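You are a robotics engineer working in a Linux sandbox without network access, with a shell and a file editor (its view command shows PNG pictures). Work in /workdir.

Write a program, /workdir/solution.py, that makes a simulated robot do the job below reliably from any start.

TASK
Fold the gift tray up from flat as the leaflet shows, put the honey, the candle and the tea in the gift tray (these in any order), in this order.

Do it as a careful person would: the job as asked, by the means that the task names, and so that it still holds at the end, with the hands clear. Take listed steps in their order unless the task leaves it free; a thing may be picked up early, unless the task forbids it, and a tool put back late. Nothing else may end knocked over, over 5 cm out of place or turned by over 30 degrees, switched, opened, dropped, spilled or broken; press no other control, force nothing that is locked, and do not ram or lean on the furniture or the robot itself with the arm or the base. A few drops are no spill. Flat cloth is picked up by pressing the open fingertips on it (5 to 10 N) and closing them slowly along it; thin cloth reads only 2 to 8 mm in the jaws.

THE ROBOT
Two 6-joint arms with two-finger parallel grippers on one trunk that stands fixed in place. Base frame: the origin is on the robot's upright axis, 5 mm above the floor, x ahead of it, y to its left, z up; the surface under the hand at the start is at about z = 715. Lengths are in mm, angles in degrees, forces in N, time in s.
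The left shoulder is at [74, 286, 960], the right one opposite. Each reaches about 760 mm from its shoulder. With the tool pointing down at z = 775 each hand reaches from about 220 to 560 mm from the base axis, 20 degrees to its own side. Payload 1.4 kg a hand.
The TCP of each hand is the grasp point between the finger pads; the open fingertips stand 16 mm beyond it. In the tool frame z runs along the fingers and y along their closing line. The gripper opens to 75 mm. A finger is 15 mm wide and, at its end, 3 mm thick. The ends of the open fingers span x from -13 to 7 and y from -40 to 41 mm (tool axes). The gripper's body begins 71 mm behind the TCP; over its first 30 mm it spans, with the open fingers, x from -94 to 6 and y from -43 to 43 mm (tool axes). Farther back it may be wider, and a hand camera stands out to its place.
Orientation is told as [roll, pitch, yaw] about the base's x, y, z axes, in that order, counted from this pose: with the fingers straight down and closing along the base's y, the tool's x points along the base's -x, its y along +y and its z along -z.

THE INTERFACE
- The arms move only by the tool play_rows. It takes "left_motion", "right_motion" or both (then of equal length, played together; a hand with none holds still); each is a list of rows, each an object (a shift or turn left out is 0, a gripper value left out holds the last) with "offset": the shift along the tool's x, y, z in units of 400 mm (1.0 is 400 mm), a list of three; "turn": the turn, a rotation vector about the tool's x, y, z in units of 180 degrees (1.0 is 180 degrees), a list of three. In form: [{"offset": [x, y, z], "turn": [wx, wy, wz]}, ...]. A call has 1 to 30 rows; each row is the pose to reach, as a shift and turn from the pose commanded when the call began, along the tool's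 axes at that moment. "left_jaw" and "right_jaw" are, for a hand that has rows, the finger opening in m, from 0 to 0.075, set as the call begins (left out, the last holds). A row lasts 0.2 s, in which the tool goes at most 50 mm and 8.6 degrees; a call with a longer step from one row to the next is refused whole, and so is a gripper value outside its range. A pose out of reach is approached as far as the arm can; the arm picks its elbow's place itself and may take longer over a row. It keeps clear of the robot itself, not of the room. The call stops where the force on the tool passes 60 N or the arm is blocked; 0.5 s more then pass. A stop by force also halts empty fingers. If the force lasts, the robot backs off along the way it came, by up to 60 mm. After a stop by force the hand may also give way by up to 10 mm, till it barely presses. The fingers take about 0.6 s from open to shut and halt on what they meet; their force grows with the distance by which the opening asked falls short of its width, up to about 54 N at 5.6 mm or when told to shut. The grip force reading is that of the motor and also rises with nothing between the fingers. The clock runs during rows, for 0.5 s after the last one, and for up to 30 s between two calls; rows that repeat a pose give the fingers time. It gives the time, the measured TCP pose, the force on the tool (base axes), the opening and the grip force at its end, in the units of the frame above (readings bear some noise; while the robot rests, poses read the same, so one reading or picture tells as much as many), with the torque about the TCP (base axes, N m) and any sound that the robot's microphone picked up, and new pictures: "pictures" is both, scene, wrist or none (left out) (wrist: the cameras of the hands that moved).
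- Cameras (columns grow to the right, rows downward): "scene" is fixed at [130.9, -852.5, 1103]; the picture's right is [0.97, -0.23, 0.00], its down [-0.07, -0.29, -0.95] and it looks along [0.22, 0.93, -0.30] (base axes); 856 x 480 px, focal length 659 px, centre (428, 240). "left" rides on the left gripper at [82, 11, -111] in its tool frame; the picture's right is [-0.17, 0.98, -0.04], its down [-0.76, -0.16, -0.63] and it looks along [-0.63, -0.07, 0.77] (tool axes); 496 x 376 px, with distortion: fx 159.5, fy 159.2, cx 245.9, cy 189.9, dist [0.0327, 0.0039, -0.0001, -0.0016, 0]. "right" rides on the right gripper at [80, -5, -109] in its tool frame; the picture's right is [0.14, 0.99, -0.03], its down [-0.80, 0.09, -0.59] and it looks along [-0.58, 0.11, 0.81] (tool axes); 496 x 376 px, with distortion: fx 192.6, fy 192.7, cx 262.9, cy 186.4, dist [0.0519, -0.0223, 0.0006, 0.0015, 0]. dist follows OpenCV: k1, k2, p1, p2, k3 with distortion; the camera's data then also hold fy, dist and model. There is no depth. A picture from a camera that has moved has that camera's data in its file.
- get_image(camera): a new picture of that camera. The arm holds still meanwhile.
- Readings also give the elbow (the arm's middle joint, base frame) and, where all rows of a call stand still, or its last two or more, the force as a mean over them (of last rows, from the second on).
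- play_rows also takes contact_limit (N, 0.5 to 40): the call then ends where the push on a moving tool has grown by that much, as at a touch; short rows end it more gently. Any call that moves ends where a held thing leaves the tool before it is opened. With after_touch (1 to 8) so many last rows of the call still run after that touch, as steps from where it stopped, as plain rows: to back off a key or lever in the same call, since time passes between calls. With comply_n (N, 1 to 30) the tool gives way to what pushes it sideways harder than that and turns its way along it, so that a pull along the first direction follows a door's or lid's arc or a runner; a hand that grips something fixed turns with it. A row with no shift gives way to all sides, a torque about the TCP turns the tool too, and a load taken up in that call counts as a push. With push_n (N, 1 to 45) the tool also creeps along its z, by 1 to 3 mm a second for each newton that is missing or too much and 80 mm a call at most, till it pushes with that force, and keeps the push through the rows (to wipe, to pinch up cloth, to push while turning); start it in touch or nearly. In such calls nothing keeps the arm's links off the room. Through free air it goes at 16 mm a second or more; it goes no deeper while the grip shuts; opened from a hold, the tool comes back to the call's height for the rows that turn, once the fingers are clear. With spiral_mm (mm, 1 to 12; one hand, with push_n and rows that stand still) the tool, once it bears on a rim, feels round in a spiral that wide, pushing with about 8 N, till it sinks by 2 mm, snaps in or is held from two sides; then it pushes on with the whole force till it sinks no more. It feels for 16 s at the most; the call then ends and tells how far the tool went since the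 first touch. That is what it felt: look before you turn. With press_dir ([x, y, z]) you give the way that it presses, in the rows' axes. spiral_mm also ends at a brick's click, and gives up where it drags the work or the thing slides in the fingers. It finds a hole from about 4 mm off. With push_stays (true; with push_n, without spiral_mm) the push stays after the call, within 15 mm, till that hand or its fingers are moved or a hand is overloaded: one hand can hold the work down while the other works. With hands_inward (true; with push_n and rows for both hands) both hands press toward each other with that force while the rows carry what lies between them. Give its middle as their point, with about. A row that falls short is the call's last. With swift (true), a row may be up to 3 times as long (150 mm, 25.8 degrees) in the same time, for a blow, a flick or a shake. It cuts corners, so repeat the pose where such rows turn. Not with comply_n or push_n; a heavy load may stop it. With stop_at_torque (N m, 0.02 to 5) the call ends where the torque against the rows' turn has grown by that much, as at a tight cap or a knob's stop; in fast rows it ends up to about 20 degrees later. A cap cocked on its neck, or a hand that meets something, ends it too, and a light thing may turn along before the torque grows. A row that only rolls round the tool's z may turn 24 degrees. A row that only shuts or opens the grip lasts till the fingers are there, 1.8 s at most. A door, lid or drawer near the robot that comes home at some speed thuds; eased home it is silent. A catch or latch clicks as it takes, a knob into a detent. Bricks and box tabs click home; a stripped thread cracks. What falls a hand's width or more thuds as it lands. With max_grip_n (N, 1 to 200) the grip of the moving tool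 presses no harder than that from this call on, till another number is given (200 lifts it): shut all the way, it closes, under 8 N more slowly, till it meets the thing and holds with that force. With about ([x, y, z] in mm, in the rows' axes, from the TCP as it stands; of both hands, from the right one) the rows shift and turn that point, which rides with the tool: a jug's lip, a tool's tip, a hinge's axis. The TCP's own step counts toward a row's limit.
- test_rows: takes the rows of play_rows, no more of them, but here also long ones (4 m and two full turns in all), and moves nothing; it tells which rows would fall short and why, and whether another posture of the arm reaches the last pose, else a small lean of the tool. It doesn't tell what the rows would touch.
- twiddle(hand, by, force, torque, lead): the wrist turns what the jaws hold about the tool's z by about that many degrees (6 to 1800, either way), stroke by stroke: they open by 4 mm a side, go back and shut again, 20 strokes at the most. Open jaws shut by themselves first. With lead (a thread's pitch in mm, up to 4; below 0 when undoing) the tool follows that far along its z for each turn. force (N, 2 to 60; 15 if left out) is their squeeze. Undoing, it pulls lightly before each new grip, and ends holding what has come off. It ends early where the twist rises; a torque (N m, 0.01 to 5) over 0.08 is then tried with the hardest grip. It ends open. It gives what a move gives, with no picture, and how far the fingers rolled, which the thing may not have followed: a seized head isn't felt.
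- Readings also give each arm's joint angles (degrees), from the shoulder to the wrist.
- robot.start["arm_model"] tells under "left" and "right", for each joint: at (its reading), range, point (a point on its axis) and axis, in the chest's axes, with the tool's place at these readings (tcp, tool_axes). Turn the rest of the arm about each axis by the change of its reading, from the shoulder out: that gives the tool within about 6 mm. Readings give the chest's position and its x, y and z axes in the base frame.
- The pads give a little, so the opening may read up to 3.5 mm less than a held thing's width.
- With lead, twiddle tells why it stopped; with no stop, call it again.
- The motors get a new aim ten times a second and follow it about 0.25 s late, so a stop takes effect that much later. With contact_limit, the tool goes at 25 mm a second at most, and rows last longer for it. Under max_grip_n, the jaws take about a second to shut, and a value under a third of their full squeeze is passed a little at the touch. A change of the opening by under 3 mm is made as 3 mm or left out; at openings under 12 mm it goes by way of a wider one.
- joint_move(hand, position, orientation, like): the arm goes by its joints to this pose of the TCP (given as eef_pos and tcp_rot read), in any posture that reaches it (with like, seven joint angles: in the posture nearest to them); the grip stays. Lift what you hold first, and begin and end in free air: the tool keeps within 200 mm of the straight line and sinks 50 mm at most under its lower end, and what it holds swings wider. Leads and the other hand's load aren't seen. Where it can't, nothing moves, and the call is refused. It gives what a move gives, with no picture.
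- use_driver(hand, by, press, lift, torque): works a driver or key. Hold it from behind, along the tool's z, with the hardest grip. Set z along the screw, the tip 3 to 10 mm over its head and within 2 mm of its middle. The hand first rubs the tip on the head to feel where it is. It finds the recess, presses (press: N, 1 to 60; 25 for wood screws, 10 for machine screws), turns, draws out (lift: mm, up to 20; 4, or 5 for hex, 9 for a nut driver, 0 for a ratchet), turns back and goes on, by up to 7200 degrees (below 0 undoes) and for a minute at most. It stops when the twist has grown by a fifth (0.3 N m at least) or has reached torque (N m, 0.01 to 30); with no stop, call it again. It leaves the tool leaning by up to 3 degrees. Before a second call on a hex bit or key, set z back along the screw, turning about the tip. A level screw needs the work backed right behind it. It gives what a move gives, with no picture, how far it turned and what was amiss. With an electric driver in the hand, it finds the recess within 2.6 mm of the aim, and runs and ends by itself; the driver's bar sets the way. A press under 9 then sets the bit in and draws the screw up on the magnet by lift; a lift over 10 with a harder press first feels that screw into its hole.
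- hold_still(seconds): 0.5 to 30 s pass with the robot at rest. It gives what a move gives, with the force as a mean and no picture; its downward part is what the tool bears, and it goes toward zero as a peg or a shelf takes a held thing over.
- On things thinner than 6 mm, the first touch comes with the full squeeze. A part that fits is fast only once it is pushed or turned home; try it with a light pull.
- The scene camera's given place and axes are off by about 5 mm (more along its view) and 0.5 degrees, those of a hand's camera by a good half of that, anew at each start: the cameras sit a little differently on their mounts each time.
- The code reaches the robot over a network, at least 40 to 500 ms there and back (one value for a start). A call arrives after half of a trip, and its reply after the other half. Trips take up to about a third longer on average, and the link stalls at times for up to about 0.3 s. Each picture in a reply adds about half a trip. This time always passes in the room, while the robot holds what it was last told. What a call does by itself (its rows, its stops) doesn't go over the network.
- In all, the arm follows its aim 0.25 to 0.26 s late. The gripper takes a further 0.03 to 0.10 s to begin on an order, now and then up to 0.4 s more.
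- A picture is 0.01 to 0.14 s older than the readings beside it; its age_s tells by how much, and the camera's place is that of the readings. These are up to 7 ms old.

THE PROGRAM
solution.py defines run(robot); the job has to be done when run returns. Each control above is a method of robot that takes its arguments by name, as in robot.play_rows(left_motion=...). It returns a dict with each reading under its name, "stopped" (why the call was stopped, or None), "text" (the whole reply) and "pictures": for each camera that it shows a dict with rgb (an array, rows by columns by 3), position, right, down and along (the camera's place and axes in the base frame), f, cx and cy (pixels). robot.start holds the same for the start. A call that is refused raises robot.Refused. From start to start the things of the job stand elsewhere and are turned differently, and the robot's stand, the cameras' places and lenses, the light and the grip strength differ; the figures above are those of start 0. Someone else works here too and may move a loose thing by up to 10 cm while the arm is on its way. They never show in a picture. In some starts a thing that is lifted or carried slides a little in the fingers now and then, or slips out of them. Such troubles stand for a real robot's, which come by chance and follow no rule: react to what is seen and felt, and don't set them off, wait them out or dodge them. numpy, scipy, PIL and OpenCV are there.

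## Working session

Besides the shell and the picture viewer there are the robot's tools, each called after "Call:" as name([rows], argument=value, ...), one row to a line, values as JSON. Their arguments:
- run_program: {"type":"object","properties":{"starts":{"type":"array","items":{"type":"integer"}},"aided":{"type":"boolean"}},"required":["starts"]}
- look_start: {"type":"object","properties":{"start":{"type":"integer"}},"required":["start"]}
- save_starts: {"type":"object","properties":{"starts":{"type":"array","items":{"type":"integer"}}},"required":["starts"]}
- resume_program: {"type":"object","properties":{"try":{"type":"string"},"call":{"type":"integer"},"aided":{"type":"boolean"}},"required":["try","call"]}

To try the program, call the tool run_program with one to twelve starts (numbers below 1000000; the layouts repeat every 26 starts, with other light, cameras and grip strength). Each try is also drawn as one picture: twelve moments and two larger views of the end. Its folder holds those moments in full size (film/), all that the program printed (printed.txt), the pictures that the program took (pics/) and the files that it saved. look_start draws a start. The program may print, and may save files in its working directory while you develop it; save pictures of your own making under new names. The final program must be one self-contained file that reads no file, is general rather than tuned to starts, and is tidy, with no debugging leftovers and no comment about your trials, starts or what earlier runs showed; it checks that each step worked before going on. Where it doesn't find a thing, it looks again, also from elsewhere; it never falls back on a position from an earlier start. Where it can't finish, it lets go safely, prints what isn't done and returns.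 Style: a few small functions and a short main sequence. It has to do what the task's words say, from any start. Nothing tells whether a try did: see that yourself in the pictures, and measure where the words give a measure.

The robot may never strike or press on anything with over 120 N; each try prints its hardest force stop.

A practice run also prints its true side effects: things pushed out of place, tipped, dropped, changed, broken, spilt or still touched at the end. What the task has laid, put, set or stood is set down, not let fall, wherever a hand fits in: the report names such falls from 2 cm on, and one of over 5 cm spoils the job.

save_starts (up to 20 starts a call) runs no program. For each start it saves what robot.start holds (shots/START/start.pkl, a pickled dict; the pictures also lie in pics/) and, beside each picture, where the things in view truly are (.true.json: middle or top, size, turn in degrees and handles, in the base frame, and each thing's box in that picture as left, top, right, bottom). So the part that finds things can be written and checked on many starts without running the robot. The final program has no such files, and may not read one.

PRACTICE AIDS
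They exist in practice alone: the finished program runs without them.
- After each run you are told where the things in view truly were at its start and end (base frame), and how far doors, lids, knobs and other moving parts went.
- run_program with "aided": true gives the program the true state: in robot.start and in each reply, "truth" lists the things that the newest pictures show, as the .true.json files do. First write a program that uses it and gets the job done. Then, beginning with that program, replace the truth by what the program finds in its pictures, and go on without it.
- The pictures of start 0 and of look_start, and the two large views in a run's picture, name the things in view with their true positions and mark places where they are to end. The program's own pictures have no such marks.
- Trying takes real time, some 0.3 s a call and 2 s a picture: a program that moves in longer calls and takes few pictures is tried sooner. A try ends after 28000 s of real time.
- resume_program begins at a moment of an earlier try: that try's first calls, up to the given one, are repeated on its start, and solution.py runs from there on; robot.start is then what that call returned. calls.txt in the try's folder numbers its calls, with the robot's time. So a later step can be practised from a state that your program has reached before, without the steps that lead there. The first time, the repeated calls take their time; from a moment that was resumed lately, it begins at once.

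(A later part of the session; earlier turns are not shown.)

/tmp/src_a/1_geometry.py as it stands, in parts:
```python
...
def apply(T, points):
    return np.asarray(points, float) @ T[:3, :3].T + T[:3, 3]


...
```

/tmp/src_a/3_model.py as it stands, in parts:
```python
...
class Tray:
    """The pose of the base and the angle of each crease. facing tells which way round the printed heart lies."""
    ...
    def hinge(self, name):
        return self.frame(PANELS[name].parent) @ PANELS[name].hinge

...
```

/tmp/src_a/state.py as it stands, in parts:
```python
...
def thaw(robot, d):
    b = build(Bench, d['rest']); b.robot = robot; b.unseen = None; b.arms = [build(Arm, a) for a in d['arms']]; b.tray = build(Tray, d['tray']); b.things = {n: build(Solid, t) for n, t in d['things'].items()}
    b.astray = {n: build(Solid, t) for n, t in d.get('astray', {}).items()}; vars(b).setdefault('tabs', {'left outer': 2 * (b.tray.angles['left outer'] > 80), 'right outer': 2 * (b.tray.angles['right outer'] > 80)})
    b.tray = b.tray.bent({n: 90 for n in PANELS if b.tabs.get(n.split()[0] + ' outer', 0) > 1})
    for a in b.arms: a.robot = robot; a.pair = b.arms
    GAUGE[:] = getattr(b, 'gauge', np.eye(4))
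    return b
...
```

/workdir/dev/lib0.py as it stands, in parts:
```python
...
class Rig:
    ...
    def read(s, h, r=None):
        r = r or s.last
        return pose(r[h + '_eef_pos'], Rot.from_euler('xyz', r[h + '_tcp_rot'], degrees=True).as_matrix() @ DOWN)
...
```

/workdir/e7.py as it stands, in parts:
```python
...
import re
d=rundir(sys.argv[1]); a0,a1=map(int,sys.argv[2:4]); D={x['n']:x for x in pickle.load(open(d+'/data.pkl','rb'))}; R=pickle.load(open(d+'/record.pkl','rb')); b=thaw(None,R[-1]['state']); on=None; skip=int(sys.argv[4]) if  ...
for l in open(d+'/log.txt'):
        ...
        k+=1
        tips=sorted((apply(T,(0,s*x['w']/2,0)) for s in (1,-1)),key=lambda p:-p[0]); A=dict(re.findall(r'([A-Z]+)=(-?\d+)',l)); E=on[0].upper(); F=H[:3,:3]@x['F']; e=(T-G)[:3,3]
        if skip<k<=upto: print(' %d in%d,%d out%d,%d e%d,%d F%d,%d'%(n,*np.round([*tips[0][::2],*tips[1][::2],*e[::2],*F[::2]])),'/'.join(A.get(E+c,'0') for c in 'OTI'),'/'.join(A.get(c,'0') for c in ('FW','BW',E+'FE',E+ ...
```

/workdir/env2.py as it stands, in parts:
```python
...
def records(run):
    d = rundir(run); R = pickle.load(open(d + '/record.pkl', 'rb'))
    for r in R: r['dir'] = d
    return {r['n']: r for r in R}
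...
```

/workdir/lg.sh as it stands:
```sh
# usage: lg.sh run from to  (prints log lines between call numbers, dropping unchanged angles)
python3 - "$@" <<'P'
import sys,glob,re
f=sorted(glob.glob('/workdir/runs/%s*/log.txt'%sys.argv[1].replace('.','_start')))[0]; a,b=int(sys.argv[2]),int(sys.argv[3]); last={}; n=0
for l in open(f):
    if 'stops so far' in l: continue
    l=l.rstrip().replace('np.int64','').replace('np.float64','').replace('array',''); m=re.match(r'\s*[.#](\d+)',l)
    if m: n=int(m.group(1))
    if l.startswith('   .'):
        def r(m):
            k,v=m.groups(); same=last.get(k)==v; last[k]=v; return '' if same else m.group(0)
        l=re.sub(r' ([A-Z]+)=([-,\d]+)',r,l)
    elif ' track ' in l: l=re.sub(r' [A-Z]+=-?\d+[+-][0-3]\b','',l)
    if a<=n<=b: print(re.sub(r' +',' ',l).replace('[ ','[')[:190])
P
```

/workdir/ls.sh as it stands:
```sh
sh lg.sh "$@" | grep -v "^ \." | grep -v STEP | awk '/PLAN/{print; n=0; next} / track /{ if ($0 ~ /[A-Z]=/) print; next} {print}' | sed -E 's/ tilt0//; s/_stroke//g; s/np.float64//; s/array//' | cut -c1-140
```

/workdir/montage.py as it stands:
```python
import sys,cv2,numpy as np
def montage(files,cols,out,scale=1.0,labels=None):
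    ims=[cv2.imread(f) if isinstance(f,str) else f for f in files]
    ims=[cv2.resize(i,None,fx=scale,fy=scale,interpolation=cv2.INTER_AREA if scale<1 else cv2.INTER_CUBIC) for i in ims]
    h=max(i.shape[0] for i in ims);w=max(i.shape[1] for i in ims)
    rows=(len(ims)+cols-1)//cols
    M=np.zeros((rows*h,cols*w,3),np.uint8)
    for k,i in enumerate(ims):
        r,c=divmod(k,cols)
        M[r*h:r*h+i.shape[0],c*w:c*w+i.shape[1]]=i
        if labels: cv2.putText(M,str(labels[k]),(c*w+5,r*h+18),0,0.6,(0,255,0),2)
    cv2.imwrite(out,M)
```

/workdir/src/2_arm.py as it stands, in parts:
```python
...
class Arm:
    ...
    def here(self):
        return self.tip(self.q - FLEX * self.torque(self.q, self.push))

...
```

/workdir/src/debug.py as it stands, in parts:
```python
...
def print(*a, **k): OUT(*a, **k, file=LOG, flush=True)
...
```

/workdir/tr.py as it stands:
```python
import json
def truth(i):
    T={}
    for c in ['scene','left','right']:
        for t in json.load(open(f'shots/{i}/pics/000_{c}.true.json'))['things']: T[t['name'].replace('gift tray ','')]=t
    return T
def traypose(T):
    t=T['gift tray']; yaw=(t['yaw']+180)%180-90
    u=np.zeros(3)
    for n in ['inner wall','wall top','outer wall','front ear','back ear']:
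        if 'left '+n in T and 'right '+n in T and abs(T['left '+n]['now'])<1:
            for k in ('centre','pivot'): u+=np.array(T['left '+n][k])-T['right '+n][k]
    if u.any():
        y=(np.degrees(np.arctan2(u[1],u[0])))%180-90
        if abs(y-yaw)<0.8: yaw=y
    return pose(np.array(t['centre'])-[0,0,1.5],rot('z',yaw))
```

Call:
run_program(starts=[8,9,10,11,12,13], aided=true)

```text
start 8: the program ran to its end; ended at 1178 s after 565 calls; force stops 0; side effects: none; picture: runs/075_start8/film.png
truly, at the start (base frame, mm): gift tray middle [349.0, 48.0, 730.0], turned -75.0 degrees; honey middle [212.0, 399.0, 757.0], turned 148.0 degrees; gift tray inside top [353.0, 49.0, 732.0], turned -75.0 degrees; candle middle [439.0, -204.0, 765.0], turned 155.0 degrees; tea middle [292.0, -273.0, 767.0], turned -142.0 degrees; gift tray left outer wall middle [315.0, 174.0, 730.0], turned to 0.0 degrees (shut 90.0, open 0.0); gift tray left wall top middle [307.0, 203.0, 730.0], turned to 0.0 degrees (shut 90.0, open 0.0); gift tray left back ear middle [404.0, 197.0, 730.0], turned to 0.0 degrees (shut 90.0, open 0.0); gift tray left inner wall middle [300.0, 231.0, 730.0], turned to 0.0 degrees (shut 90.0, open 0.0); gift tray left front ear middle [226.0, 150.0, 730.0], turned to 0.0 degrees (shut 90.0, open 0.0); gift tray right front ear middle [294.0, -100.0, 730.0], turned to 0.0 degrees (shut 90.0, open 0.0); gift tray back wall middle [439.0, 73.0, 730.0], turned to 0.0 degrees (shut 90.0, open 0.0); leaflet middle [545.0, 268.0, 849.0], turned -63.0 degrees; gift tray right wall top middle [390.0, -106.0, 730.0], turned to 0.0 degrees (shut 90.0, open 0.0); gift tray right outer wall middle [382.0, -77.0, 730.0], turned to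 0.0 degrees (shut 90.0, open 0.0); gift tray right inner wall middle [398.0, -134.0, 730.0], turned to 0.0 degrees (shut 90.0, open 0.0)
truly, at the end (base frame, mm): gift tray middle [354.0, 73.0, 730.0], turned -82.0 degrees; honey middle [323.0, 122.0, 760.0], turned 94.0 degrees; gift tray inside top [358.0, 74.0, 732.0], turned -82.0 degrees; candle middle [338.0, 16.0, 768.0], turned 173.0 degrees; tea middle [375.0, 69.0, 770.0], turned 144.0 degrees; gift tray left wall top middle [340.0, 172.0, 783.0], turned to 90.9 degrees (shut 90.0, open 0.0); gift tray left front ear middle [303.0, 167.0, 756.0], turned to 89.6 degrees (shut 90.0, open 0.0); gift tray left outer wall middle [340.0, 176.0, 757.0], turned to 89.5 degrees (shut 90.0, open 0.0); gift tray left inner wall middle [341.0, 169.0, 757.0], turned to 88.3 degrees (shut 90.0, open 0.0); leaflet middle [545.0, 268.0, 849.0], turned -63.0 degrees; gift tray front wall middle [288.0, 64.0, 757.0], turned to 89.3 degrees (shut 90.0, open 0.0); gift tray right wall top middle [368.0, -26.0, 784.0], turned to 82.2 degrees (shut 90.0, open 0.0); gift tray right front ear middle [331.0, -31.0, 756.0], turned to 89.6 degrees (shut 90.0, open 0.0); gift tray back wall middle [420.0, 83.0, 757.0], turned to 89.3 degrees (shut 90.0, open 0.0); gift tray right outer wall middle [369.0, -29.0, 757.0], turned to 89.5 degrees (shut 90.0, open 0.0); gift tray right inner wall middle [368.0, -22.0, 758.0], turned to 97.0 degrees (shut 90.0, open 0.0)
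truly, parts that move: gift tray left outer wall turns from 90 (shut) to 0 (open) degrees: 0 at the start, 0 to 90.5 on the way, 89.5 at the end; gift tray left wall top turns from 90 (shut) to 0 (open) degrees: 0 at the start, 0 to 99.8 on the way, 90.9 at the end; gift tray left back ear turns from 90 (shut) to 0 (open) degrees: 0 at the start, -58.8 to 148.5 on the way, 89.6 at the end; gift tray left inner wall turns from 90 (shut) to 0 (open) degrees: 0 at the start, -1.2 to 120.9 on the way, 88.3 at the end; gift tray left front ear turns from 90 (shut) to 0 (open) degrees: 0 at the start, -60.9 to 151.9 on the way, 89.6 at the end; gift tray right front ear turns from 90 (shut) to 0 (open) degrees: 0 at the start, -60.9 to 154.6 on the way, 89.6 at the end; gift tray back wall turns from 90 (shut) to 0 (open) degrees: 0 at the start, 0 to 154.8 on the way, 89.3 at the end; gift tray right wall top turns from 90 (shut) to 0 (open) degrees: 0 at the start, 0 to 99.9 on the way, 82.2 at the end
Done: the tray is folded and the honey, the candle and the tea stand in it.
END calls 565 time 1178.2 cpu 65

start 9: the program ran to its end; ended at 1118 s after 602 calls; force stops 0; side effects: none; picture: runs/075_start9/film.png
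truly, at the start (base frame, mm): gift tray middle [353.0, 17.0, 718.0], turned -99.0 degrees; honey middle [322.0, 348.0, 748.0], turned -45.0 degrees; gift tray inside top [357.0, 16.0, 719.0], turned -99.0 degrees; candle middle [386.0, -283.0, 753.0], turned -118.0 degrees; tea middle [491.0, -239.0, 755.0], turned 45.0 degrees; gift tray right wall top middle [328.0, -141.0, 718.0], turned to 0.0 degrees (shut 90.0, open 0.0); gift tray right inner wall middle [324.0, -170.0, 718.0], turned to 0.0 degrees (shut 90.0, open 0.0); gift tray right outer wall middle [333.0, -112.0, 718.0], turned to 0.0 degrees (shut 90.0, open 0.0); gift tray left front ear middle [283.0, 159.0, 718.0], turned to 0.0 degrees (shut 90.0, open 0.0); gift tray right back ear middle [424.0, -125.0, 718.0], turned to 0.0 degrees (shut 90.0, open 0.0); gift tray left outer wall middle [373.0, 145.0, 718.0], turned to 0.0 degrees (shut 90.0, open 0.0); gift tray front wall middle [261.0, 31.0, 718.0], turned to 0.0 degrees (shut 90.0, open 0.0); gift tray left wall top middle [378.0, 175.0, 718.0], turned to 0.0 degrees (shut 90.0, open 0.0); gift tray left inner wall middle [383.0, 204.0, 718.0], turned to 0.0 degrees (shut 90.0, open 0.0); gift tray right front ear middle [242.0, -97.0, 718.0], turned to 0.0 degrees (shut 90.0, open 0.0); gift tray left back ear middle [464.0, 131.0, 718.0], turned to 0.0 degrees (shut 90.0, open 0.0)
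truly, at the end (base frame, mm): gift tray middle [381.0, 8.0, 718.0], turned -89.0 degrees; honey middle [354.0, 65.0, 751.0], turned 178.0 degrees; gift tray inside top [385.0, 8.0, 719.0], turned -89.0 degrees; candle middle [354.0, -49.0, 756.0], turned 63.0 degrees; tea middle [402.0, 5.0, 758.0], turned -43.0 degrees; gift tray left wall top middle [379.0, 108.0, 771.0], turned to 81.9 degrees (shut 90.0, open 0.0); gift tray right wall top middle [383.0, -92.0, 771.0], turned to 82.3 degrees (shut 90.0, open 0.0); gift tray left front ear middle [342.0, 107.0, 744.0], turned to 89.6 degrees (shut 90.0, open 0.0); gift tray right front ear middle [346.0, -93.0, 744.0], turned to 89.6 degrees (shut 90.0, open 0.0); gift tray left outer wall middle [379.0, 112.0, 744.0], turned to 89.5 degrees (shut 90.0, open 0.0); gift tray right outer wall middle [383.0, -95.0, 744.0], turned to 89.5 degrees (shut 90.0, open 0.0); gift tray left inner wall middle [379.0, 104.0, 746.0], turned to 97.3 degrees (shut 90.0, open 0.0); gift tray right inner wall middle [383.0, -88.0, 746.0], turned to 96.9 degrees (shut 90.0, open 0.0); gift tray front wall middle [314.0, 7.0, 744.0], turned to 89.1 degrees (shut 90.0, open 0.0); gift tray back wall middle [448.0, 9.0, 744.0], turned to 89.0 degrees (shut 90.0, open 0.0)
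truly, parts that move: gift tray right wall top turns from 90 (shut) to 0 (open) degrees: 0 at the start, 0 to 100 on the way, 82.3 at the end; gift tray right inner wall turns from 90 (shut) to 0 (open) degrees: 0 at the start, 0 to 119.3 on the way, 96.9 at the end; gift tray right outer wall turns from 90 (shut) to 0 (open) degrees: 0 at the start, 0 to 90.6 on the way, 89.5 at the end; gift tray left front ear turns from 90 (shut) to 0 (open) degrees: 0 at the start, -63.6 to 152.1 on the way, 89.6 at the end; gift tray right back ear turns from 90 (shut) to 0 (open) degrees: 0 at the start, -51.2 to 155.5 on the way, 89.6 at the end; gift tray left outer wall turns from 90 (shut) to 0 (open) degrees: 0 at the start, 0 to 90.6 on the way, 89.5 at the end; gift tray front wall turns from 90 (shut) to 0 (open) degrees: 0 at the start, 0 to 156.3 on the way, 89.1 at the end; gift tray left wall top turns from 90 (shut) to 0 (open) degrees: 0 at the start, 0 to 99.8 on the way, 81.9 at the end
Done: the tray is folded and the honey, the candle and the tea stand in it.
END calls 602 time 1117.6 cpu 72

start 10: the program ran to its end; ended at 1623 s after 804 calls; force stops 2, the hardest at 63 N; side effects: gift left side is still touched; gift left inner is still touched; picture: runs/075_start10/film.png
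truly, at the start (base frame, mm): gift tray middle [332.0, 169.0, 719.0], turned 119.0 degrees; honey middle [367.0, 403.0, 749.0], turned -28.0 degrees; gift tray inside top [328.0, 167.0, 721.0], turned 119.0 degrees; candle middle [495.0, -35.0, 755.0], turned -43.0 degrees; tea middle [479.0, -173.0, 756.0], turned -7.0 degrees; gift tray right front ear middle [350.0, 326.0, 719.0], turned to 0.0 degrees (shut 90.0, open 0.0); gift tray right outer wall middle [269.0, 283.0, 719.0], turned to 0.0 degrees (shut 90.0, open 0.0); gift tray front wall middle [413.0, 214.0, 719.0], turned to 0.0 degrees (shut 90.0, open 0.0); gift tray right wall top middle [255.0, 309.0, 719.0], turned to 0.0 degrees (shut 90.0, open 0.0); gift tray right inner wall middle [241.0, 335.0, 719.0], turned to 0.0 degrees (shut 90.0, open 0.0); leaflet middle [604.0, 269.0, 837.0], turned -75.0 degrees; gift tray right back ear middle [189.0, 238.0, 719.0], turned to 0.0 degrees (shut 90.0, open 0.0); gift tray back wall middle [250.0, 124.0, 719.0], turned to 0.0 degrees (shut 90.0, open 0.0); gift tray left front ear middle [475.0, 100.0, 719.0], turned to 0.0 degrees (shut 90.0, open 0.0); gift tray left outer wall middle [395.0, 55.0, 719.0], turned to 0.0 degrees (shut 90.0, open 0.0); gift tray left wall top middle [409.0, 29.0, 719.0], turned to 0.0 degrees (shut 90.0, open 0.0)
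truly, at the end (base frame, mm): gift tray middle [270.0, -251.0, 890.0], turned 88.0 degrees; honey middle [367.0, 403.0, 749.0], turned -28.0 degrees; gift tray inside top [267.0, -251.0, 893.0], turned 88.0 degrees; candle middle [495.0, -35.0, 755.0], turned -43.0 degrees; tea middle [482.0, -238.0, 737.0], turned 7.0 degrees; gift tray left wall top middle [282.0, -351.0, 943.0], turned to 59.4 degrees (shut 90.0, open 0.0); gift tray left inner wall middle [275.0, -348.0, 920.0], turned to 120.1 degrees (shut 90.0, open 0.0); gift tray left outer wall middle [274.0, -354.0, 917.0], turned to 90.5 degrees (shut 90.0, open 0.0); gift tray left back ear middle [238.0, -350.0, 926.0], turned to 90.0 degrees (shut 90.0, open 0.0); gift tray back wall middle [214.0, -249.0, 935.0], turned to 89.4 degrees (shut 90.0, open 0.0); gift tray front wall middle [342.0, -254.0, 897.0], turned to 89.5 degrees (shut 90.0, open 0.0); gift tray right inner wall middle [281.0, -155.0, 916.0], turned to 89.9 degrees (shut 90.0, open 0.0); gift tray right wall top middle [289.0, -151.0, 941.0], turned to 89.4 degrees (shut 90.0, open 0.0); gift tray right outer wall middle [282.0, -148.0, 916.0], turned to 89.5 degrees (shut 90.0, open 0.0); leaflet middle [604.0, 269.0, 837.0], turned -75.0 degrees
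truly, parts that move: gift tray right front ear turns from 90 (shut) to 0 (open) degrees: 0 at the start, -29.1 to 151.3 on the way, 89.6 at the end; gift tray right outer wall turns from 90 (shut) to 0 (open) degrees: 0 at the start, 0 to 90.5 on the way, 89.5 at the end; gift tray front wall turns from 90 (shut) to 0 (open) degrees: 0 at the start, 0 to 148.6 on the way, 89.5 at the end; gift tray right wall top turns from 90 (shut) to 0 (open) degrees: 0 at the start, 0 to 100.2 on the way, 89.4 at the end; gift tray right inner wall turns from 90 (shut) to 0 (open) degrees: 0 at the start, -0.3 to 120.6 on the way, 89.9 at the end; gift tray right back ear turns from 90 (shut) to 0 (open) degrees: 0 at the start, -60.3 to 154 on the way, 89.6 at the end; gift tray back wall turns from 90 (shut) to 0 (open) degrees: 0 at the start, 0 to 156.7 on the way, 89.4 at the end; gift tray left front ear turns from 90 (shut) to 0 (open) degrees: 0 at the start, -35.9 to 151.7 on the way, 90 at the end
Trying again to close both ends: the tray does not look as expected
Trying again to close both ends: the tray does not look as expected
Trying again to close both ends: the tray does not look as expected
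Trying again to close both ends: the tray does not look as expected
Trying again to close both ends: the tray does not look as expected
Trying again to close both ends: the tray does not look as expected
Not done: could not close both ends; the steps after it are left undone.
END calls 804 time 1622.7 cpu 258

start 11: the program ran to its end; ended at 1465 s after 766 calls; force stops 0; side effects: none; picture: runs/075_start11/film.png
truly, at the start (base frame, mm): gift tray middle [396.0, -99.0, 726.0], turned 83.0 degrees; honey middle [519.0, 111.0, 752.0], turned -177.0 degrees; gift tray inside top [392.0, -99.0, 727.0], turned 83.0 degrees; candle middle [243.0, -296.0, 762.0], turned -177.0 degrees; tea middle [332.0, -399.0, 760.0], turned 147.0 degrees; gift tray right back ear middle [320.0, 40.0, 726.0], turned to 0.0 degrees (shut 90.0, open 0.0); gift tray back wall middle [303.0, -88.0, 726.0], turned to 0.0 degrees (shut 90.0, open 0.0); gift tray right outer wall middle [411.0, 30.0, 726.0], turned to 0.0 degrees (shut 90.0, open 0.0); gift tray right wall top middle [415.0, 60.0, 726.0], turned to 0.0 degrees (shut 90.0, open 0.0); gift tray right inner wall middle [418.0, 89.0, 726.0], turned to 0.0 degrees (shut 90.0, open 0.0); gift tray left back ear middle [289.0, -217.0, 726.0], turned to 0.0 degrees (shut 90.0, open 0.0); gift tray left inner wall middle [373.0, -287.0, 726.0], turned to 0.0 degrees (shut 90.0, open 0.0); gift tray left wall top middle [377.0, -258.0, 726.0], turned to 0.0 degrees (shut 90.0, open 0.0); gift tray left outer wall middle [380.0, -228.0, 726.0], turned to 0.0 degrees (shut 90.0, open 0.0); gift tray right front ear middle [502.0, 19.0, 726.0], turned to 0.0 degrees (shut 90.0, open 0.0); gift tray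 front wall middle [488.0, -110.0, 726.0], turned to 0.0 degrees (shut 90.0, open 0.0)
truly, at the end (base frame, mm): gift tray middle [383.0, 10.0, 726.0], turned 93.0 degrees; honey middle [351.0, 59.0, 755.0], turned 140.0 degrees; gift tray inside top [379.0, 10.0, 727.0], turned 93.0 degrees; candle middle [358.0, -48.0, 765.0], turned -97.0 degrees; tea middle [403.0, 7.0, 763.0], turned -177.0 degrees; gift tray right wall top middle [379.0, 110.0, 779.0], turned to 82.5 degrees (shut 90.0, open 0.0); gift tray right outer wall middle [379.0, 113.0, 752.0], turned to 89.5 degrees (shut 90.0, open 0.0); gift tray right inner wall middle [379.0, 106.0, 753.0], turned to 96.7 degrees (shut 90.0, open 0.0); gift tray left wall top middle [388.0, -90.0, 779.0], turned to 79.8 degrees (shut 90.0, open 0.0); gift tray left back ear middle [350.0, -92.0, 751.0], turned to 89.6 degrees (shut 90.0, open 0.0); gift tray left outer wall middle [388.0, -94.0, 752.0], turned to 89.6 degrees (shut 90.0, open 0.0); gift tray left inner wall middle [387.0, -86.0, 754.0], turned to 99.3 degrees (shut 90.0, open 0.0); gift tray back wall middle [316.0, 7.0, 752.0], turned to 89.4 degrees (shut 90.0, open 0.0); gift tray front wall middle [450.0, 13.0, 752.0], turned to 89.4 degrees (shut 90.0, open 0.0); leaflet middle [685.0, -176.0, 844.0], turned -99.0 degrees
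truly, parts that move: gift tray right back ear turns from 90 (shut) to 0 (open) degrees: 0 at the start, -15.4 to 150.2 on the way, 89.6 at the end; gift tray back wall turns from 90 (shut) to 0 (open) degrees: 0 at the start, 0 to 141.5 on the way, 89.4 at the end; gift tray right outer wall turns from 90 (shut) to 0 (open) degrees: 0 at the start, 0 to 91.4 on the way, 89.5 at the end; gift tray right wall top turns from 90 (shut) to 0 (open) degrees: 0 at the start, 0 to 98.9 on the way, 82.5 at the end; gift tray right inner wall turns from 90 (shut) to 0 (open) degrees: 0 at the start, -0.1 to 116.3 on the way, 96.7 at the end; gift tray left back ear turns from 90 (shut) to 0 (open) degrees: 0 at the start, -15.4 to 153.6 on the way, 89.6 at the end; gift tray left inner wall turns from 90 (shut) to 0 (open) degrees: 0 at the start, -0.1 to 119.4 on the way, 99.3 at the end; gift tray left wall top turns from 90 (shut) to 0 (open) degrees: 0 at the start, 0 to 99.8 on the way, 79.8 at the end
Trying again to fold the back wall: stopped in row 23 (left hand): the arm was blocked (hand on something outside); the commanded pose is now the meas
Trying again to close both ends: stopped in row 6 (left hand): the arm was blocked (hand on something outside); the commanded pose is now the measured
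Trying again to close both ends: stopped in row 6 (left hand): the arm was blocked (hand on something outside); the commanded pose is now the measured
Trying again to close both ends: stopped in row 6 (left hand): the arm was blocked (hand on something outside); the commanded pose is now the measured
Trying again to put all three items in the tray: the honey has moved
Done: the tray is folded and the honey, the candle and the tea stand in it.
END calls 766 time 1465.2 cpu 90

start 12: the program ran to its end; ended at 536 s after 265 calls; force stops 0; side effects: none; picture: runs/075_start12/film.png
truly, at the start (base frame, mm): gift tray middle [411.0, -2.0, 712.0], turned 113.0 degrees; honey middle [524.0, 418.0, 740.0], turned 80.0 degrees; gift tray inside top [408.0, -3.0, 713.0], turned 113.0 degrees; candle middle [540.0, -333.0, 745.0], turned -15.0 degrees; tea middle [379.0, -217.0, 749.0], turned 135.0 degrees; gift tray right wall top middle [348.0, 145.0, 712.0], turned to 0.0 degrees (shut 90.0, open 0.0); gift tray right inner wall middle [337.0, 172.0, 712.0], turned to 0.0 degrees (shut 90.0, open 0.0); gift tray right outer wall middle [360.0, 118.0, 712.0], turned to 0.0 degrees (shut 90.0, open 0.0); gift tray right back ear middle [276.0, 81.0, 712.0], turned to 0.0 degrees (shut 90.0, open 0.0); gift tray left back ear middle [378.0, -157.0, 712.0], turned to 0.0 degrees (shut 90.0, open 0.0); gift tray back wall middle [326.0, -38.0, 712.0], turned to 0.0 degrees (shut 90.0, open 0.0); gift tray right front ear middle [444.0, 154.0, 712.0], turned to 0.0 degrees (shut 90.0, open 0.0); gift tray left outer wall middle [463.0, -121.0, 712.0], turned to 0.0 degrees (shut 90.0, open 0.0); gift tray left wall top middle [475.0, -148.0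, 712.0], turned to 0.0 degrees (shut 90.0, open 0.0); gift tray left inner wall middle [486.0, -175.0, 712.0], turned to 0.0 degrees (shut 90.0, open 0.0); gift tray front wall middle [497.0, 35.0, 712.0], turned to 0.0 degrees (shut 90.0, open 0.0)
truly, at the end (base frame, mm): gift tray middle [408.0, -2.0, 712.0], turned 114.0 degrees; honey middle [524.0, 418.0, 740.0], turned 80.0 degrees; gift tray inside top [404.0, -4.0, 713.0], turned 114.0 degrees; candle middle [540.0, -333.0, 745.0], turned -15.0 degrees; tea middle [378.0, -218.0, 749.0], turned 137.0 degrees; gift tray right inner wall middle [332.0, 171.0, 712.0], turned to -0.0 degrees (shut 90.0, open 0.0); gift tray left back ear middle [376.0, -157.0, 712.0], turned to 0.2 degrees (shut 90.0, open 0.0); gift tray right wall top middle [344.0, 144.0, 712.0], turned to -0.0 degrees (shut 90.0, open 0.0); gift tray right outer wall middle [356.0, 117.0, 712.0], turned to 0.0 degrees (shut 90.0, open 0.0); gift tray right front ear middle [440.0, 153.0, 712.0], turned to 0.0 degrees (shut 90.0, open 0.0); gift tray left inner wall middle [484.0, -176.0, 712.0], turned to -0.0 degrees (shut 90.0, open 0.0); gift tray right back ear middle [272.0, 80.0, 712.0], turned to 0.0 degrees (shut 90.0, open 0.0); gift tray left wall top middle [472.0, -149.0, 712.0], turned to -0.0 degrees (shut 90.0, open 0.0); gift tray left outer wall middle [460.0, -121.0, 712.0], turned to 0.1 degrees (shut 90.0, open 0.0); gift tray back wall middle [323.0, -39.0, 712.0], turned to 0.1 degrees (shut 90.0, open 0.0); gift tray left front ear middle [544.0, -84.0, 712.0], turned to 0.0 degrees (shut 90.0, open 0.0)
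truly, parts that move: gift tray right wall top turns from 90 (shut) to 0 (open) degrees: 0 at the start, 0 to 0 on the way, -0 at the end; gift tray right inner wall turns from 90 (shut) to 0 (open) degrees: 0 at the start, 0 to 0 on the way, -0 at the end; gift tray right outer wall turns from 90 (shut) to 0 (open) degrees: 0 at the start, 0 to 0 on the way, 0 at the end; gift tray right back ear turns from 90 (shut) to 0 (open) degrees: 0 at the start, 0 to 0 on the way, 0 at the end; gift tray left back ear turns from 90 (shut) to 0 (open) degrees: 0 at the start, 0 to 1.3 on the way, 0.2 at the end; gift tray back wall turns from 90 (shut) to 0 (open) degrees: 0 at the start, 0 to 0.2 on the way, 0.1 at the end; gift tray right front ear turns from 90 (shut) to 0 (open) degrees: 0 at the start, 0 to 0 on the way, 0 at the end; gift tray left outer wall turns from 90 (shut) to 0 (open) degrees: 0 at the start, 0 to 0.1 on the way, 0.1 at the end
Not done: could not fold the front wall; the steps after it are left undone.
END calls 265 time 536.4 cpu 34

start 13: the program ran to its end; ended at 551 s after 267 calls; force stops 0; side effects: none; picture: runs/075_start13/film.png
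truly, at the start (base frame, mm): gift tray middle [333.0, -120.0, 723.0], turned -105.0 degrees; honey middle [413.0, 233.0, 752.0], turned 98.0 degrees; gift tray inside top [337.0, -121.0, 724.0], turned -105.0 degrees; candle middle [504.0, -275.0, 755.0], turned 85.0 degrees; tea middle [456.0, -394.0, 760.0], turned -35.0 degrees; gift tray right back ear middle [389.0, -269.0, 723.0], turned to 0.0 degrees (shut 90.0, open 0.0); gift tray right inner wall middle [285.0, -303.0, 723.0], turned to 0.0 degrees (shut 90.0, open 0.0); gift tray left front ear middle [277.0, 28.0, 723.0], turned to 0.0 degrees (shut 90.0, open 0.0); gift tray right wall top middle [293.0, -275.0, 723.0], turned to 0.0 degrees (shut 90.0, open 0.0); gift tray right outer wall middle [300.0, -246.0, 723.0], turned to 0.0 degrees (shut 90.0, open 0.0); gift tray left outer wall middle [366.0, 6.0, 723.0], turned to 0.0 degrees (shut 90.0, open 0.0); gift tray left wall top middle [373.0, 35.0, 723.0], turned to 0.0 degrees (shut 90.0, open 0.0); gift tray front wall middle [243.0, -97.0, 723.0], turned to 0.0 degrees (shut 90.0, open 0.0); gift tray left inner wall middle [381.0, 63.0, 723.0], turned to 0.0 degrees (shut 90.0, open 0.0); gift tray back wall middle [423.0, -144.0, 723.0], turned to 0.0 degrees (shut 90.0, open 0.0); gift tray left back ear middle [454.0, -18.0, 723.0], turned to 0.0 degrees (shut 90.0, open 0.0)
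truly, at the end (base frame, mm): gift tray middle [379.0, -104.0, 723.0], turned -110.0 degrees; honey middle [413.0, 233.0, 752.0], turned 98.0 degrees; gift tray inside top [383.0, -105.0, 724.0], turned -110.0 degrees; candle middle [504.0, -275.0, 755.0], turned 85.0 degrees; tea middle [456.0, -394.0, 760.0], turned -35.0 degrees; gift tray right inner wall middle [316.0, -282.0, 723.0], turned to -0.0 degrees (shut 90.0, open 0.0); gift tray right wall top middle [326.0, -255.0, 723.0], turned to -0.0 degrees (shut 90.0, open 0.0); gift tray right outer wall middle [336.0, -226.0, 723.0], turned to 0.2 degrees (shut 90.0, open 0.0); gift tray right front ear middle [249.0, -195.0, 723.0], turned to 0.1 degrees (shut 90.0, open 0.0); gift tray right back ear middle [422.0, -257.0, 723.0], turned to 0.1 degrees (shut 90.0, open 0.0); gift tray front wall middle [292.0, -73.0, 723.0], turned to 0.0 degrees (shut 90.0, open 0.0); gift tray back wall middle [467.0, -135.0, 723.0], turned to 0.1 degrees (shut 90.0, open 0.0); gift tray left front ear middle [336.0, 49.0, 723.0], turned to 0.0 degrees (shut 90.0, open 0.0); gift tray left inner wall middle [443.0, 74.0, 723.0], turned to 0.0 degrees (shut 90.0, open 0.0); gift tray left wall top middle [433.0, 47.0, 723.0], turned to 0.0 degrees (shut 90.0, open 0.0); gift tray left outer wall middle [423.0, 18.0, 723.0], turned to 0.1 degrees (shut 90.0, open 0.0)
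truly, parts that move: gift tray right back ear turns from 90 (shut) to 0 (open) degrees: 0 at the start, 0 to 0.1 on the way, 0.1 at the end; gift tray right inner wall turns from 90 (shut) to 0 (open) degrees: 0 at the start, 0 to 0 on the way, -0 at the end; gift tray left front ear turns from 90 (shut) to 0 (open) degrees: 0 at the start, 0 to 0 on the way, 0 at the end; gift tray right wall top turns from 90 (shut) to 0 (open) degrees: 0 at the start, 0 to 0 on the way, -0 at the end; gift tray right outer wall turns from 90 (shut) to 0 (open) degrees: 0 at the start, 0 to 0.2 on the way, 0.2 at the end; gift tray left outer wall turns from 90 (shut) to 0 (open) degrees: 0 at the start, 0 to 0.2 on the way, 0.1 at the end; gift tray left wall top turns from 90 (shut) to 0 (open) degrees: 0 at the start, 0 to 0 on the way, 0 at the end; gift tray front wall turns from 90 (shut) to 0 (open) degrees: 0 at the start, 0 to 0 on the way, 0 at the end
Not done: could not fold the back wall; the steps after it are left undone.
END calls 267 time 551.2 cpu 30
```

```bash
cd /workdir && sh ls.sh 075.12 0 110 | cut -c1-130; sh lg.sh 075.12 44 75 | cut -c1-110
```

```text
cal 1 rms 0.05
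cal 2 rms 0.19
cal 3 rms 0.25
cal 4 rms 0.45
cal 5 rms 0.50
cal 6 rms 0.53
cal 7 rms 0.65
cal 7 rms 0.65
cal 8 rms 0.60
cal 9 rms 0.59
cal 10 rms 0.57
cal 11 rms 0.56
cal 12 rms 0.55
cal 13 rms 0.55
cal 14 rms 0.64
cal 14 rms 0.64
error [-1.1 -0. -0.2 2.1 -0.9 0.3 0.1 -1.2 -2. -0.2 -0.6 0.1 0.6 -1.8 -3.9 -0.1 -0.1 -0.1]
error [0.1 -0.1 0.1 0.2 -0.4 0.1 -0.1 1.2 2. -0.2 -0.8 0. 3.1 -0.3 -6.9 0.3 0.1 -0.1]
#43 survey (411,-2,23) d[-4.7 4.5 2.7] 0.7 1
 honey (524,418,80) d[-4.8 -3.6 1.8] size[0. 0. 1.7] r-0.5 yaw0
 candle (540,-333,-15) d[7.6 -4.7 -2.2] size[0. 0. -5.4] r1.1 yaw0
 tea (379,-217,135) d[1.9 -1.6 0.8] size[0.7 0.2 0.7] r0.0 yaw0
#43 t76 PLAN 1.0 l wall ['front wall', 35, -90, 0, 40]
#62 t128 PLAN 1.0 l wall ['front wall', 35, -90, 0, 40]
#79 t164 PLAN 1.0 l wall ['front wall', 35, -90, 0, 40]
#81 track (411,-2,23) d[0.9 -2.9 -0.1] 0.5 FW=0+5
#96 t199 PLAN 1.0 l wall ['front wall', 35, -90, 0, 40]
#98 track (411,-2,23) d[0.5 -3.1 0.2] 0.5 FW=0+4
 .44 r [-248 -269 217] err [-3 0 0] F [2 -1 1] w 0.0 g 40.0 (411,-2,23)
 .45 l [-88 34 79] err [0 -1 -2] F [0 4 0] w 74.8 g 0.1 (411,-2,23)
#46 track (411,-2,23) d[0.8 -3.1 -0.4] 0.3 tilt0
 .47 l [-88 37 80] err [0 2 -1] F [-1 4 0] w 74.8 g 0.0 (411,-2,23)
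 .48 l [-89 36 6] err [-1 1 -2] F [0 0 2] w 74.8 g 0.1 (411,-2,23)
 .49 l [-88 38 7] err [0 3 -1] F [-2 4 1] w 74.8 g 0.2 (411,-2,23)
 .50 l [-89 35 8] err [-1 0 0] F [0 0 -2] w 74.8 g 0.1 (411,-2,23)
 .51 l [-89 32 1] err [-1 -3 2] F [1 1 7] w 74.4 g 0.2 (411,-2,23)
 .52 l [-91 30 1] err [-3 -5 2] F [3 -2 34] w 74.4 g 0.0 (411,-2,23)
 .53 l [-89 31 1] err [-4 -4 2] F [-4 -1 32] w 68.8 g 3.1 (411,-2,23)
 .54 l [-89 31 1] err [-4 -4 2] F [-1 0 34] w 68.8 g 2.9 (411,-2,23)
 .55 l [-88 30 1] err [-3 -5 2] F [2 -2 32] w 64.4 g 11.7 (411,-2,23)
 .57 l [-59 26 12] err [17 -9 -10] F [2 0 30] w 12.4 g 0.0 (411,-2,23)
 .58 l [-91 31 4] err [-3 -4 3] F [0 -3 9] w 74.8 g 0.0 (411,-2,23)
 .59 l [-91 33 3] err [-3 -2 2] F [-1 0 -1] w 74.8 g 0.1 (411,-2,23)
 .60 l [-90 35 81] err [-2 0 0] F [1 0 -1] w 75.2 g 0.0 (411,-2,23)
 .61 l [-34 1 127] err [0 1 -3] F [-2 2 0] w 0.0 g 40.1 (411,-2,23)
#62 track (411,-2,23) d[2.9 1. -1.1] 0.8 tilt0
#62 t128 STEP front wall
#62 t128 PLAN 1.0 l wall_stroke ['front wall', 35, -90, 0, 40]
 .63 l [-89 37 79] err [-1 2 -2] F [1 -5 0] w 74.8 g 0.0 (411,-2,23)
#64 track (411,-2,23) d[0.9 -3.1 0.1] 0.5 tilt0
 .65 l [-89 37 81] err [-1 2 0] F [-1 5 1] w 74.8 g 0.0 (411,-2,23)
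 .66 l [-89 37 6] err [-2 2 -2] F [0 0 1] w 74.8 g 0.1 (411,-2,23)
 .67 l [-87 35 7] err [1 0 -1] F [-1 1 -2] w 74.8 g 0.1 (411,-2,23)
 .68 l [-87 34 1] err [0 -1 2] F [1 0 7] w 74.4 g 0.0 (411,-2,23)
 .69 l [-91 32 0] err [-3 -3 1] F [-2 -1 36] w 74.4 g 0.0 (411,-2,23)
 .70 l [-88 33 0] err [-4 -2 1] F [-3 0 33] w 69.2 g 3.8 (411,-2,23)
 .71 l [-88 32 0] err [-4 -3 1] F [1 -1 33] w 69.2 g 3.3 (411,-2,23)
 .72 l [-88 32 0] err [-3 -3 1] F [1 -1 32] w 65.6 g 13.9 (411,-2,23)
 .74 l [-57 28 11] err [18 -7 -11] F [3 -1 30] w 10.8 g 0.2 (411,-2,23) RFE=1
 .75 l [-90 33 3] err [-2 -2 2] F [-1 -2 9] w 74.4 g 0.0 (411,-2,23)
```

```bash
cd /workdir && sh ls.sh 075.13 0 110 | cut -c1-130; sh lg.sh 075.13 75 105 | cut -c1-110; grep " track " runs/075_start13/log.txt | cut -c1-60 | tail -8;  grep " track " runs/075_start12/log.txt | cut -c1-60 | tail -6
```

```text
cal 1 rms 0.08
cal 2 rms 0.15
cal 3 rms 0.22
cal 4 rms 0.39
cal 5 rms 0.48
cal 6 rms 0.55
cal 7 rms 0.76
cal 7 rms 0.76
cal 8 rms 0.70
cal 9 rms 0.69
cal 10 rms 0.67
cal 11 rms 0.65
cal 12 rms 0.65
cal 13 rms 0.65
cal 14 rms 0.66
cal 14 rms 0.66
error [-0.9 -0.7 0.3 1.4 0.3 1. 0.2 -1.3 -0.9 0.2 -0.9 0.1 0.5 1.7 -3.8 -0. -0.1 -0.1]
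error [0.8 -0.4 0. -1.5 -0.5 -3.5 -0.2 1.3 0.9 0.1 -0.6 0.1 1.6 0.6 -3. 0.2 0.3 0.1]
#43 survey (333,-120,-15) d[-1. 5.2 3.8] 1.6 1
 honey (413,233,98) d[-8.5 -2.4 1.5] size[0. 0. 2.] r-1.3 yaw0
 candle (504,-275,85) d[4.4 3.9 -1. ] size[0. 0. -3.1] r1.7 yaw0
 tea (456,-394,-35) d[8.3 1.1 0.2] size[2.9 1.8 -0.6] r0.0 yaw1
#43 t78 PLAN 1.0 r wall ['back wall', 0, -90, 0, 40]
#62 t127 PLAN 1.0 r wall ['back wall', 0, -90, 0, 40]
#80 t165 PLAN 1.0 r wall ['back wall', 0, -90, 0, 40]
#98 t202 PLAN 1.0 r wall ['back wall', 0, -90, 0, 40]
 .75 r [66 0 7] err [-9 0 -15] F [0 1 27] w 12.3 g 0.0 (350,-120,-15)
 .76 r [97 3 2] err [9 3 1] F [-1 -1 12] w 74.3 g 0.1 (347,-119,-15)
 .77 r [92 -1 1] err [4 -1 0] F [1 -1 -2] w 74.5 g 0.1 (345,-118,-15)
 .78 r [92 -1 81] err [4 -1 0] F [0 1 -1] w 74.5 g 0.2 (345,-118,-15)
 .79 r [32 -2 128] err [-1 -2 -2] F [3 3 0] w 0.0 g 42.9 (345,-118,-15)
#80 track (345,-118,-15) d[1.9 -0.7 0.8] 0.6 tilt0
#80 t165 STEP back wall
#80 t165 PLAN 1.0 r wall_stroke ['back wall', 0, -90, 0, 40]
 .81 r [84 -2 80] err [-4 -2 -1] F [-4 -3 0] w 75.0 g 0.1 (345,-118,-15)
#82 track (345,-118,-15) d[0.4 0.6 1.1] 0.8 tilt0
 .83 r [84 -2 79] err [-4 -2 -2] F [-3 -2 0] w 75.0 g 0.1 (345,-118,-15)
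 .84 r [85 1 6] err [-3 1 -2] F [-1 0 1] w 75.0 g 0.0 (345,-118,-15)
 .85 r [86 -2 7] err [-1 -2 -1] F [-4 -3 1] w 75.0 g 0.1 (345,-118,-15)
 .86 r [89 -1 8] err [1 -1 0] F [0 0 -1] w 75.0 g 0.1 (345,-118,-15)
 .87 r [87 -2 -1] err [-1 -2 0] F [-1 0 4] w 74.9 g 0.2 (345,-118,-15)
 .88 r [88 -1 0] err [0 -1 1] F [-5 -1 35] w 74.4 g 0.1 (345,-118,-15)
 .89 r [90 3 4] err [6 3 5] F [4 0 30] w 69.2 g 5.1 (348,-119,-15)
 .90 r [91 4 4] err [6 4 5] F [1 0 30] w 69.2 g 4.7 (348,-119,-15)
 .91 r [91 4 3] err [6 4 4] F [-2 0 32] w 68.9 g 15.2 (348,-119,-15)
 .93 r [67 0 8] err [-8 0 -14] F [0 1 27] w 13.3 g 0.1 (356,-120,-16)
 .94 r [96 3 3] err [8 3 2] F [-1 -2 12] w 74.8 g 0.1 (351,-118,-16)
 .95 r [92 -1 1] err [4 -1 0] F [0 0 -1] w 75.0 g 0.0 (350,-118,-16)
 .96 r [90 -3 82] err [2 -3 1] F [0 0 -2] w 75.0 g 0.0 (350,-118,-16)
 .97 r [31 -3 128] err [-2 -3 -2] F [4 3 -2] w 0.0 g 37.3 (350,-118,-16)
#98 track (350,-118,-16) d[1.5 -0.2 0.8] 1.2 tilt0
#98 t202 STEP back wall
#98 t202 PLAN 1.0 r wall_stroke ['back wall', 0, -90, 0, 40]
 .99 r [85 -1 80] err [-3 -1 -1] F [-4 -3 0] w 74.9 g 0.2 (350,-118,-16)
#100 track (350,-118,-16) d[0.2 1.5 1.4] 1.5 tilt0
 .101 r [85 0 80] err [-3 0 -1] F [-3 -3 0] w 74.9 g 0.0 (350,-118,-16)
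 .102 r [85 1 5] err [-3 1 -3] F [-1 -1 1] w 74.9 g 0.2 (350,-118,-16)
 .103 r [86 -2 6] err [-2 -2 -2] F [0 0 -2] w 74.9 g 0.0 (350,-118,-16)
 .104 r [87 -2 7] err [-1 -2 -1] F [-1 1 -2] w 74.9 g 0.1 (350,-118,-16)
 .105 r [89 2 8] err [1 2 0] F [0 0 -1] w 74.9 g 0.0 (350,-118,-16)
#193 track (371,-111,-18) d[-1.3  0.4  1.3] 1.1 tilt0 
#210 track (372,-109,-19) d[ 1.5 -0.4  0.8] 1.3 tilt0 
#212 track (372,-109,-19) d[-0.5  1.3  1. ] 1.7 tilt0 
#229 track (374,-107,-19) d[ 1.2 -0.9  1.3] 1.1 tilt0 
#231 track (374,-107,-19) d[-0.7  0.9  1.5] 1.3 tilt0 
#248 track (375,-106,-19) d[ 1.3 -0.2  1. ] 0.8 tilt0 
#250 track (375,-106,-19) d[-1.2  1.2  1.5] 1.1 tilt0 
#266 track (379,-104,-20) d[ 1.2 -0.1  0.7] 1.3 tilt0 
#211 track (409,-2,23) d[ 0.6 -3.4 -0.2] 0.7 tilt0 FW=0+3
#227 track (409,-2,24) d[ 2.   0.9 -1.2] -0.1 tilt0 FW=0+2
#229 track (409,-2,24) d[ 0.6 -3.3 -0.1] -0.3 tilt0 FW=0+4
#245 track (408,-2,24) d[ 2.6  0.5 -1. ] -0.0 tilt0 FW=0+2
#247 track (408,-2,24) d[ 1.  -4.  -0.1] -0.4 tilt0 FW=0+3
#264 track (408,-2,24) d[ 2.1  0.3 -1. ] -0.0 tilt0 FW=0+2
```

```bash
cd /workdir && cat > e8.py <<'E'
# wall strokes from flat: e8.py minrun [verbose run]
exec(open('env2.py').read())
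import re,glob
for d in sorted(glob.glob('runs/*')):
    if int(d[5:8])<int(sys.argv[1]) or not os.path.exists(d+'/data.pkl'): continue
    L=open(d+'/log.txt').read()
    if 'wall_stroke' not in L: continue
    D={x['n']:x for x in pickle.load(open(d+'/data.pkl','rb'))}; R=pickle.load(open(d+'/record.pkl','rb')); b=thaw(None,R[-1]['state']); seen={}
    for blk in L.split(' PLAN ')[1:]:
        m=re.match(r"[-\d.]+ ([lr]) wall_stroke \['(\w+) wall', (.*)\]",blk)
        if not m: continue
        K=m.group(2)[0].upper()+'W'; rows=[l for l in blk.split('\n') if l.startswith('   .') and l.split()[1]==m.group(1)]
        ang=lambda l:int(dict(re.findall(r'([A-Z]+)=(-?\d+)',l)).get(K,0)); out=[]
        if not rows: continue
        for l in rows:
            x=D[int(l.split()[0][1:])]
            if x['push'][2]>-20: continue
            a=b.arms[x['side']<0]; a.q,a.goal,a.push=x['q'],x['goal'],x['push']; H=inv(Tray(x['tray']).hinge(m.group(2)+' wall')); T=H@a.here()
            tips=sorted((apply(T,(0,s*x['w']/2,0)) for s in (1,-1)),key=lambda p:-p[0]); out.append('%d,%d|%d,%d'%tuple(np.round([*tips[0][::2],*tips[1][::2]])))
        key=(K,ang(rows[0])//10,ang(rows[-1])//10); seen[key]=seen.get(key,0)+1
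        if seen[key]<=int(sys.argv[2]) and ang(rows[0])<=int(sys.argv[3]): print(d[5:].replace('_start','.'),m.group(1),K,m.group(3).replace(' ',''),'%d>%d'%(ang(rows[0]),ang(rows[-1])),' '.join(out[:1]+out[2:4]), 'STOP' if 'stopped' in blk else '')
E
sed -i '2a import os' e8.py; python3 e8.py 55 2 5
```

```text
062.0 l BW 0,90,0,32 0>0  
062.2 r BW 0,-90,0,40 0>0  
062.3 l BW 0,90,0,40 0>0  
062.4 l BW 0,90,0,40 0>0  
063.2 r BW 0,-90,0,40 0>26 15,1|-60,-1 10,8|-59,6 13,2|-56,-1 
063.2 l FW 35,-90,0,32 0>20 14,-3|-60,-6 13,-3|-55,-5 12,-1|-54,-4 
064.0 l BW 0,90,0,32 0>20 16,-2|-58,-5 13,3|-58,1 12,4|-59,1 
064.0 l FW 0,-90,0,32 0>19 13,-1|-62,-4 11,-1|-57,-3 10,-1|-56,-3 
064.2 r BW 0,-90,0,40 0>26 15,2|-60,-1 10,8|-60,6 12,3|-58,0 
064.2 l FW 35,-90,0,32 0>19 11,-4|-63,-6 11,-3|-57,-6 10,-3|-56,-5 
064.3 l BW 0,90,0,40 0>25 15,0|-59,-4 9,5|-59,3 11,-1|-56,-4 
064.3 l FW 70,-90,0,40 0>24 14,-1|-60,-4 9,-1|-59,-3 9,-1|-55,-3 
064.4 l BW 0,90,0,40 0>26 15,1|-60,-3 6,6|-62,5 11,0|-57,-2 
064.4 l FW 0,-90,0,32 0>18 12,0|-61,-3 10,0|-58,-2 8,0|-55,-2 
066.2 r BW 0,-90,0,40 0>26 16,2|-59,-1 11,7|-59,6 13,2|-56,-1 
066.2 r FW -35,90,0,32 0>19 13,-1|-62,-4 13,-1|-55,-4 12,-1|-54,-4 
066.3 l BW 0,90,0,40 0>25 12,-1|-62,-4 7,6|-62,5 10,-1|-58,-4 
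066.3 l FW 70,-90,0,40 0>25 12,-1|-62,-4 8,-2|-60,-3 8,-1|-56,-3 
066.4 l BW 0,90,0,40 0>26 15,1|-59,-3 8,5|-60,3 11,0|-56,-3 
066.4 l FW 0,-90,0,32 0>20 14,-2|-60,-4 12,-1|-57,-3 11,-1|-56,-3 
066.5 l FW 35,90,0,32 0>18 10,-1|-64,-3 8,-1|-60,-2 7,-1|-54,-3 
066.5 l BW -35,90,0,40 0>26 15,0|-59,-3 10,6|-59,4 12,0|-56,-3 
066.6 l FW 0,-90,0,32 0>17 13,-1|-61,-4 10,-2|-58,-3 10,-1|-56,-3 
066.6 l BW -35,-90,0,40 0>5 17,-1|-57,-5 11,4|-57,3 12,-2|-55,-5 STOP
066.6 l BW -35,-90,0,40 5>18 15,-3|-59,-6 10,3|-58,2 10,-3|-55,-6 STOP
066.7 l BW -70,-90,0,40 0>21 13,2|-61,-2 8,6|-60,5 11,1|-57,-2 STOP
066.7 l FW 70,-90,0,32 0>19 14,-1|-60,-3 12,0|-55,-3 12,0|-54,-3 
075.10 l FW -70,-90,0,40 0>26 13,-2|-60,-5 13,-2|-55,-5 12,-2|-55,-5 
075.10 l BW 0,90,0,40 0>24 13,0|-61,-4 7,3|-61,2 6,2|-60,0 
075.11 r FW 0,90,0,32 0>19 11,-3|-64,-6 9,-3|-59,-5 8,-2|-55,-5 
075.11 r BW 35,-90,0,40 0>16 18,0|-57,-4 10,6|-60,4 11,-1|-55,-4 
075.12 l FW 35,-90,0,40 0>0 12,0|-62,-2 12,0|-57,-2 11,1|-53,-2 
075.12 l FW 35,-90,0,40 0>0 13,0|-61,-3 13,0|-56,-2 12,0|-54,-2 
075.13 r BW 0,-90,0,40 0>0 15,0|-59,-3 9,4|-60,2 9,4|-60,2 
075.13 r BW 0,-90,0,40 0>0 15,-1|-59,-3 11,4|-59,2 10,3|-60,1 
075.8 l FW 0,-90,0,32 0>21 15,1|-59,-2 14,1|-54,-2 13,1|-54,-2 
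075.8 l BW 0,90,0,40 0>26 15,3|-60,0 10,8|-61,6 11,4|-60,1 
075.9 l BW 0,90,0,40 0>25 16,0|-58,-4 10,5|-59,3 12,-1|-56,-4 
075.9 r FW 0,90,0,32 0>19 13,-2|-61,-5 13,-2|-56,-5 12,-1|-55,-4 
```

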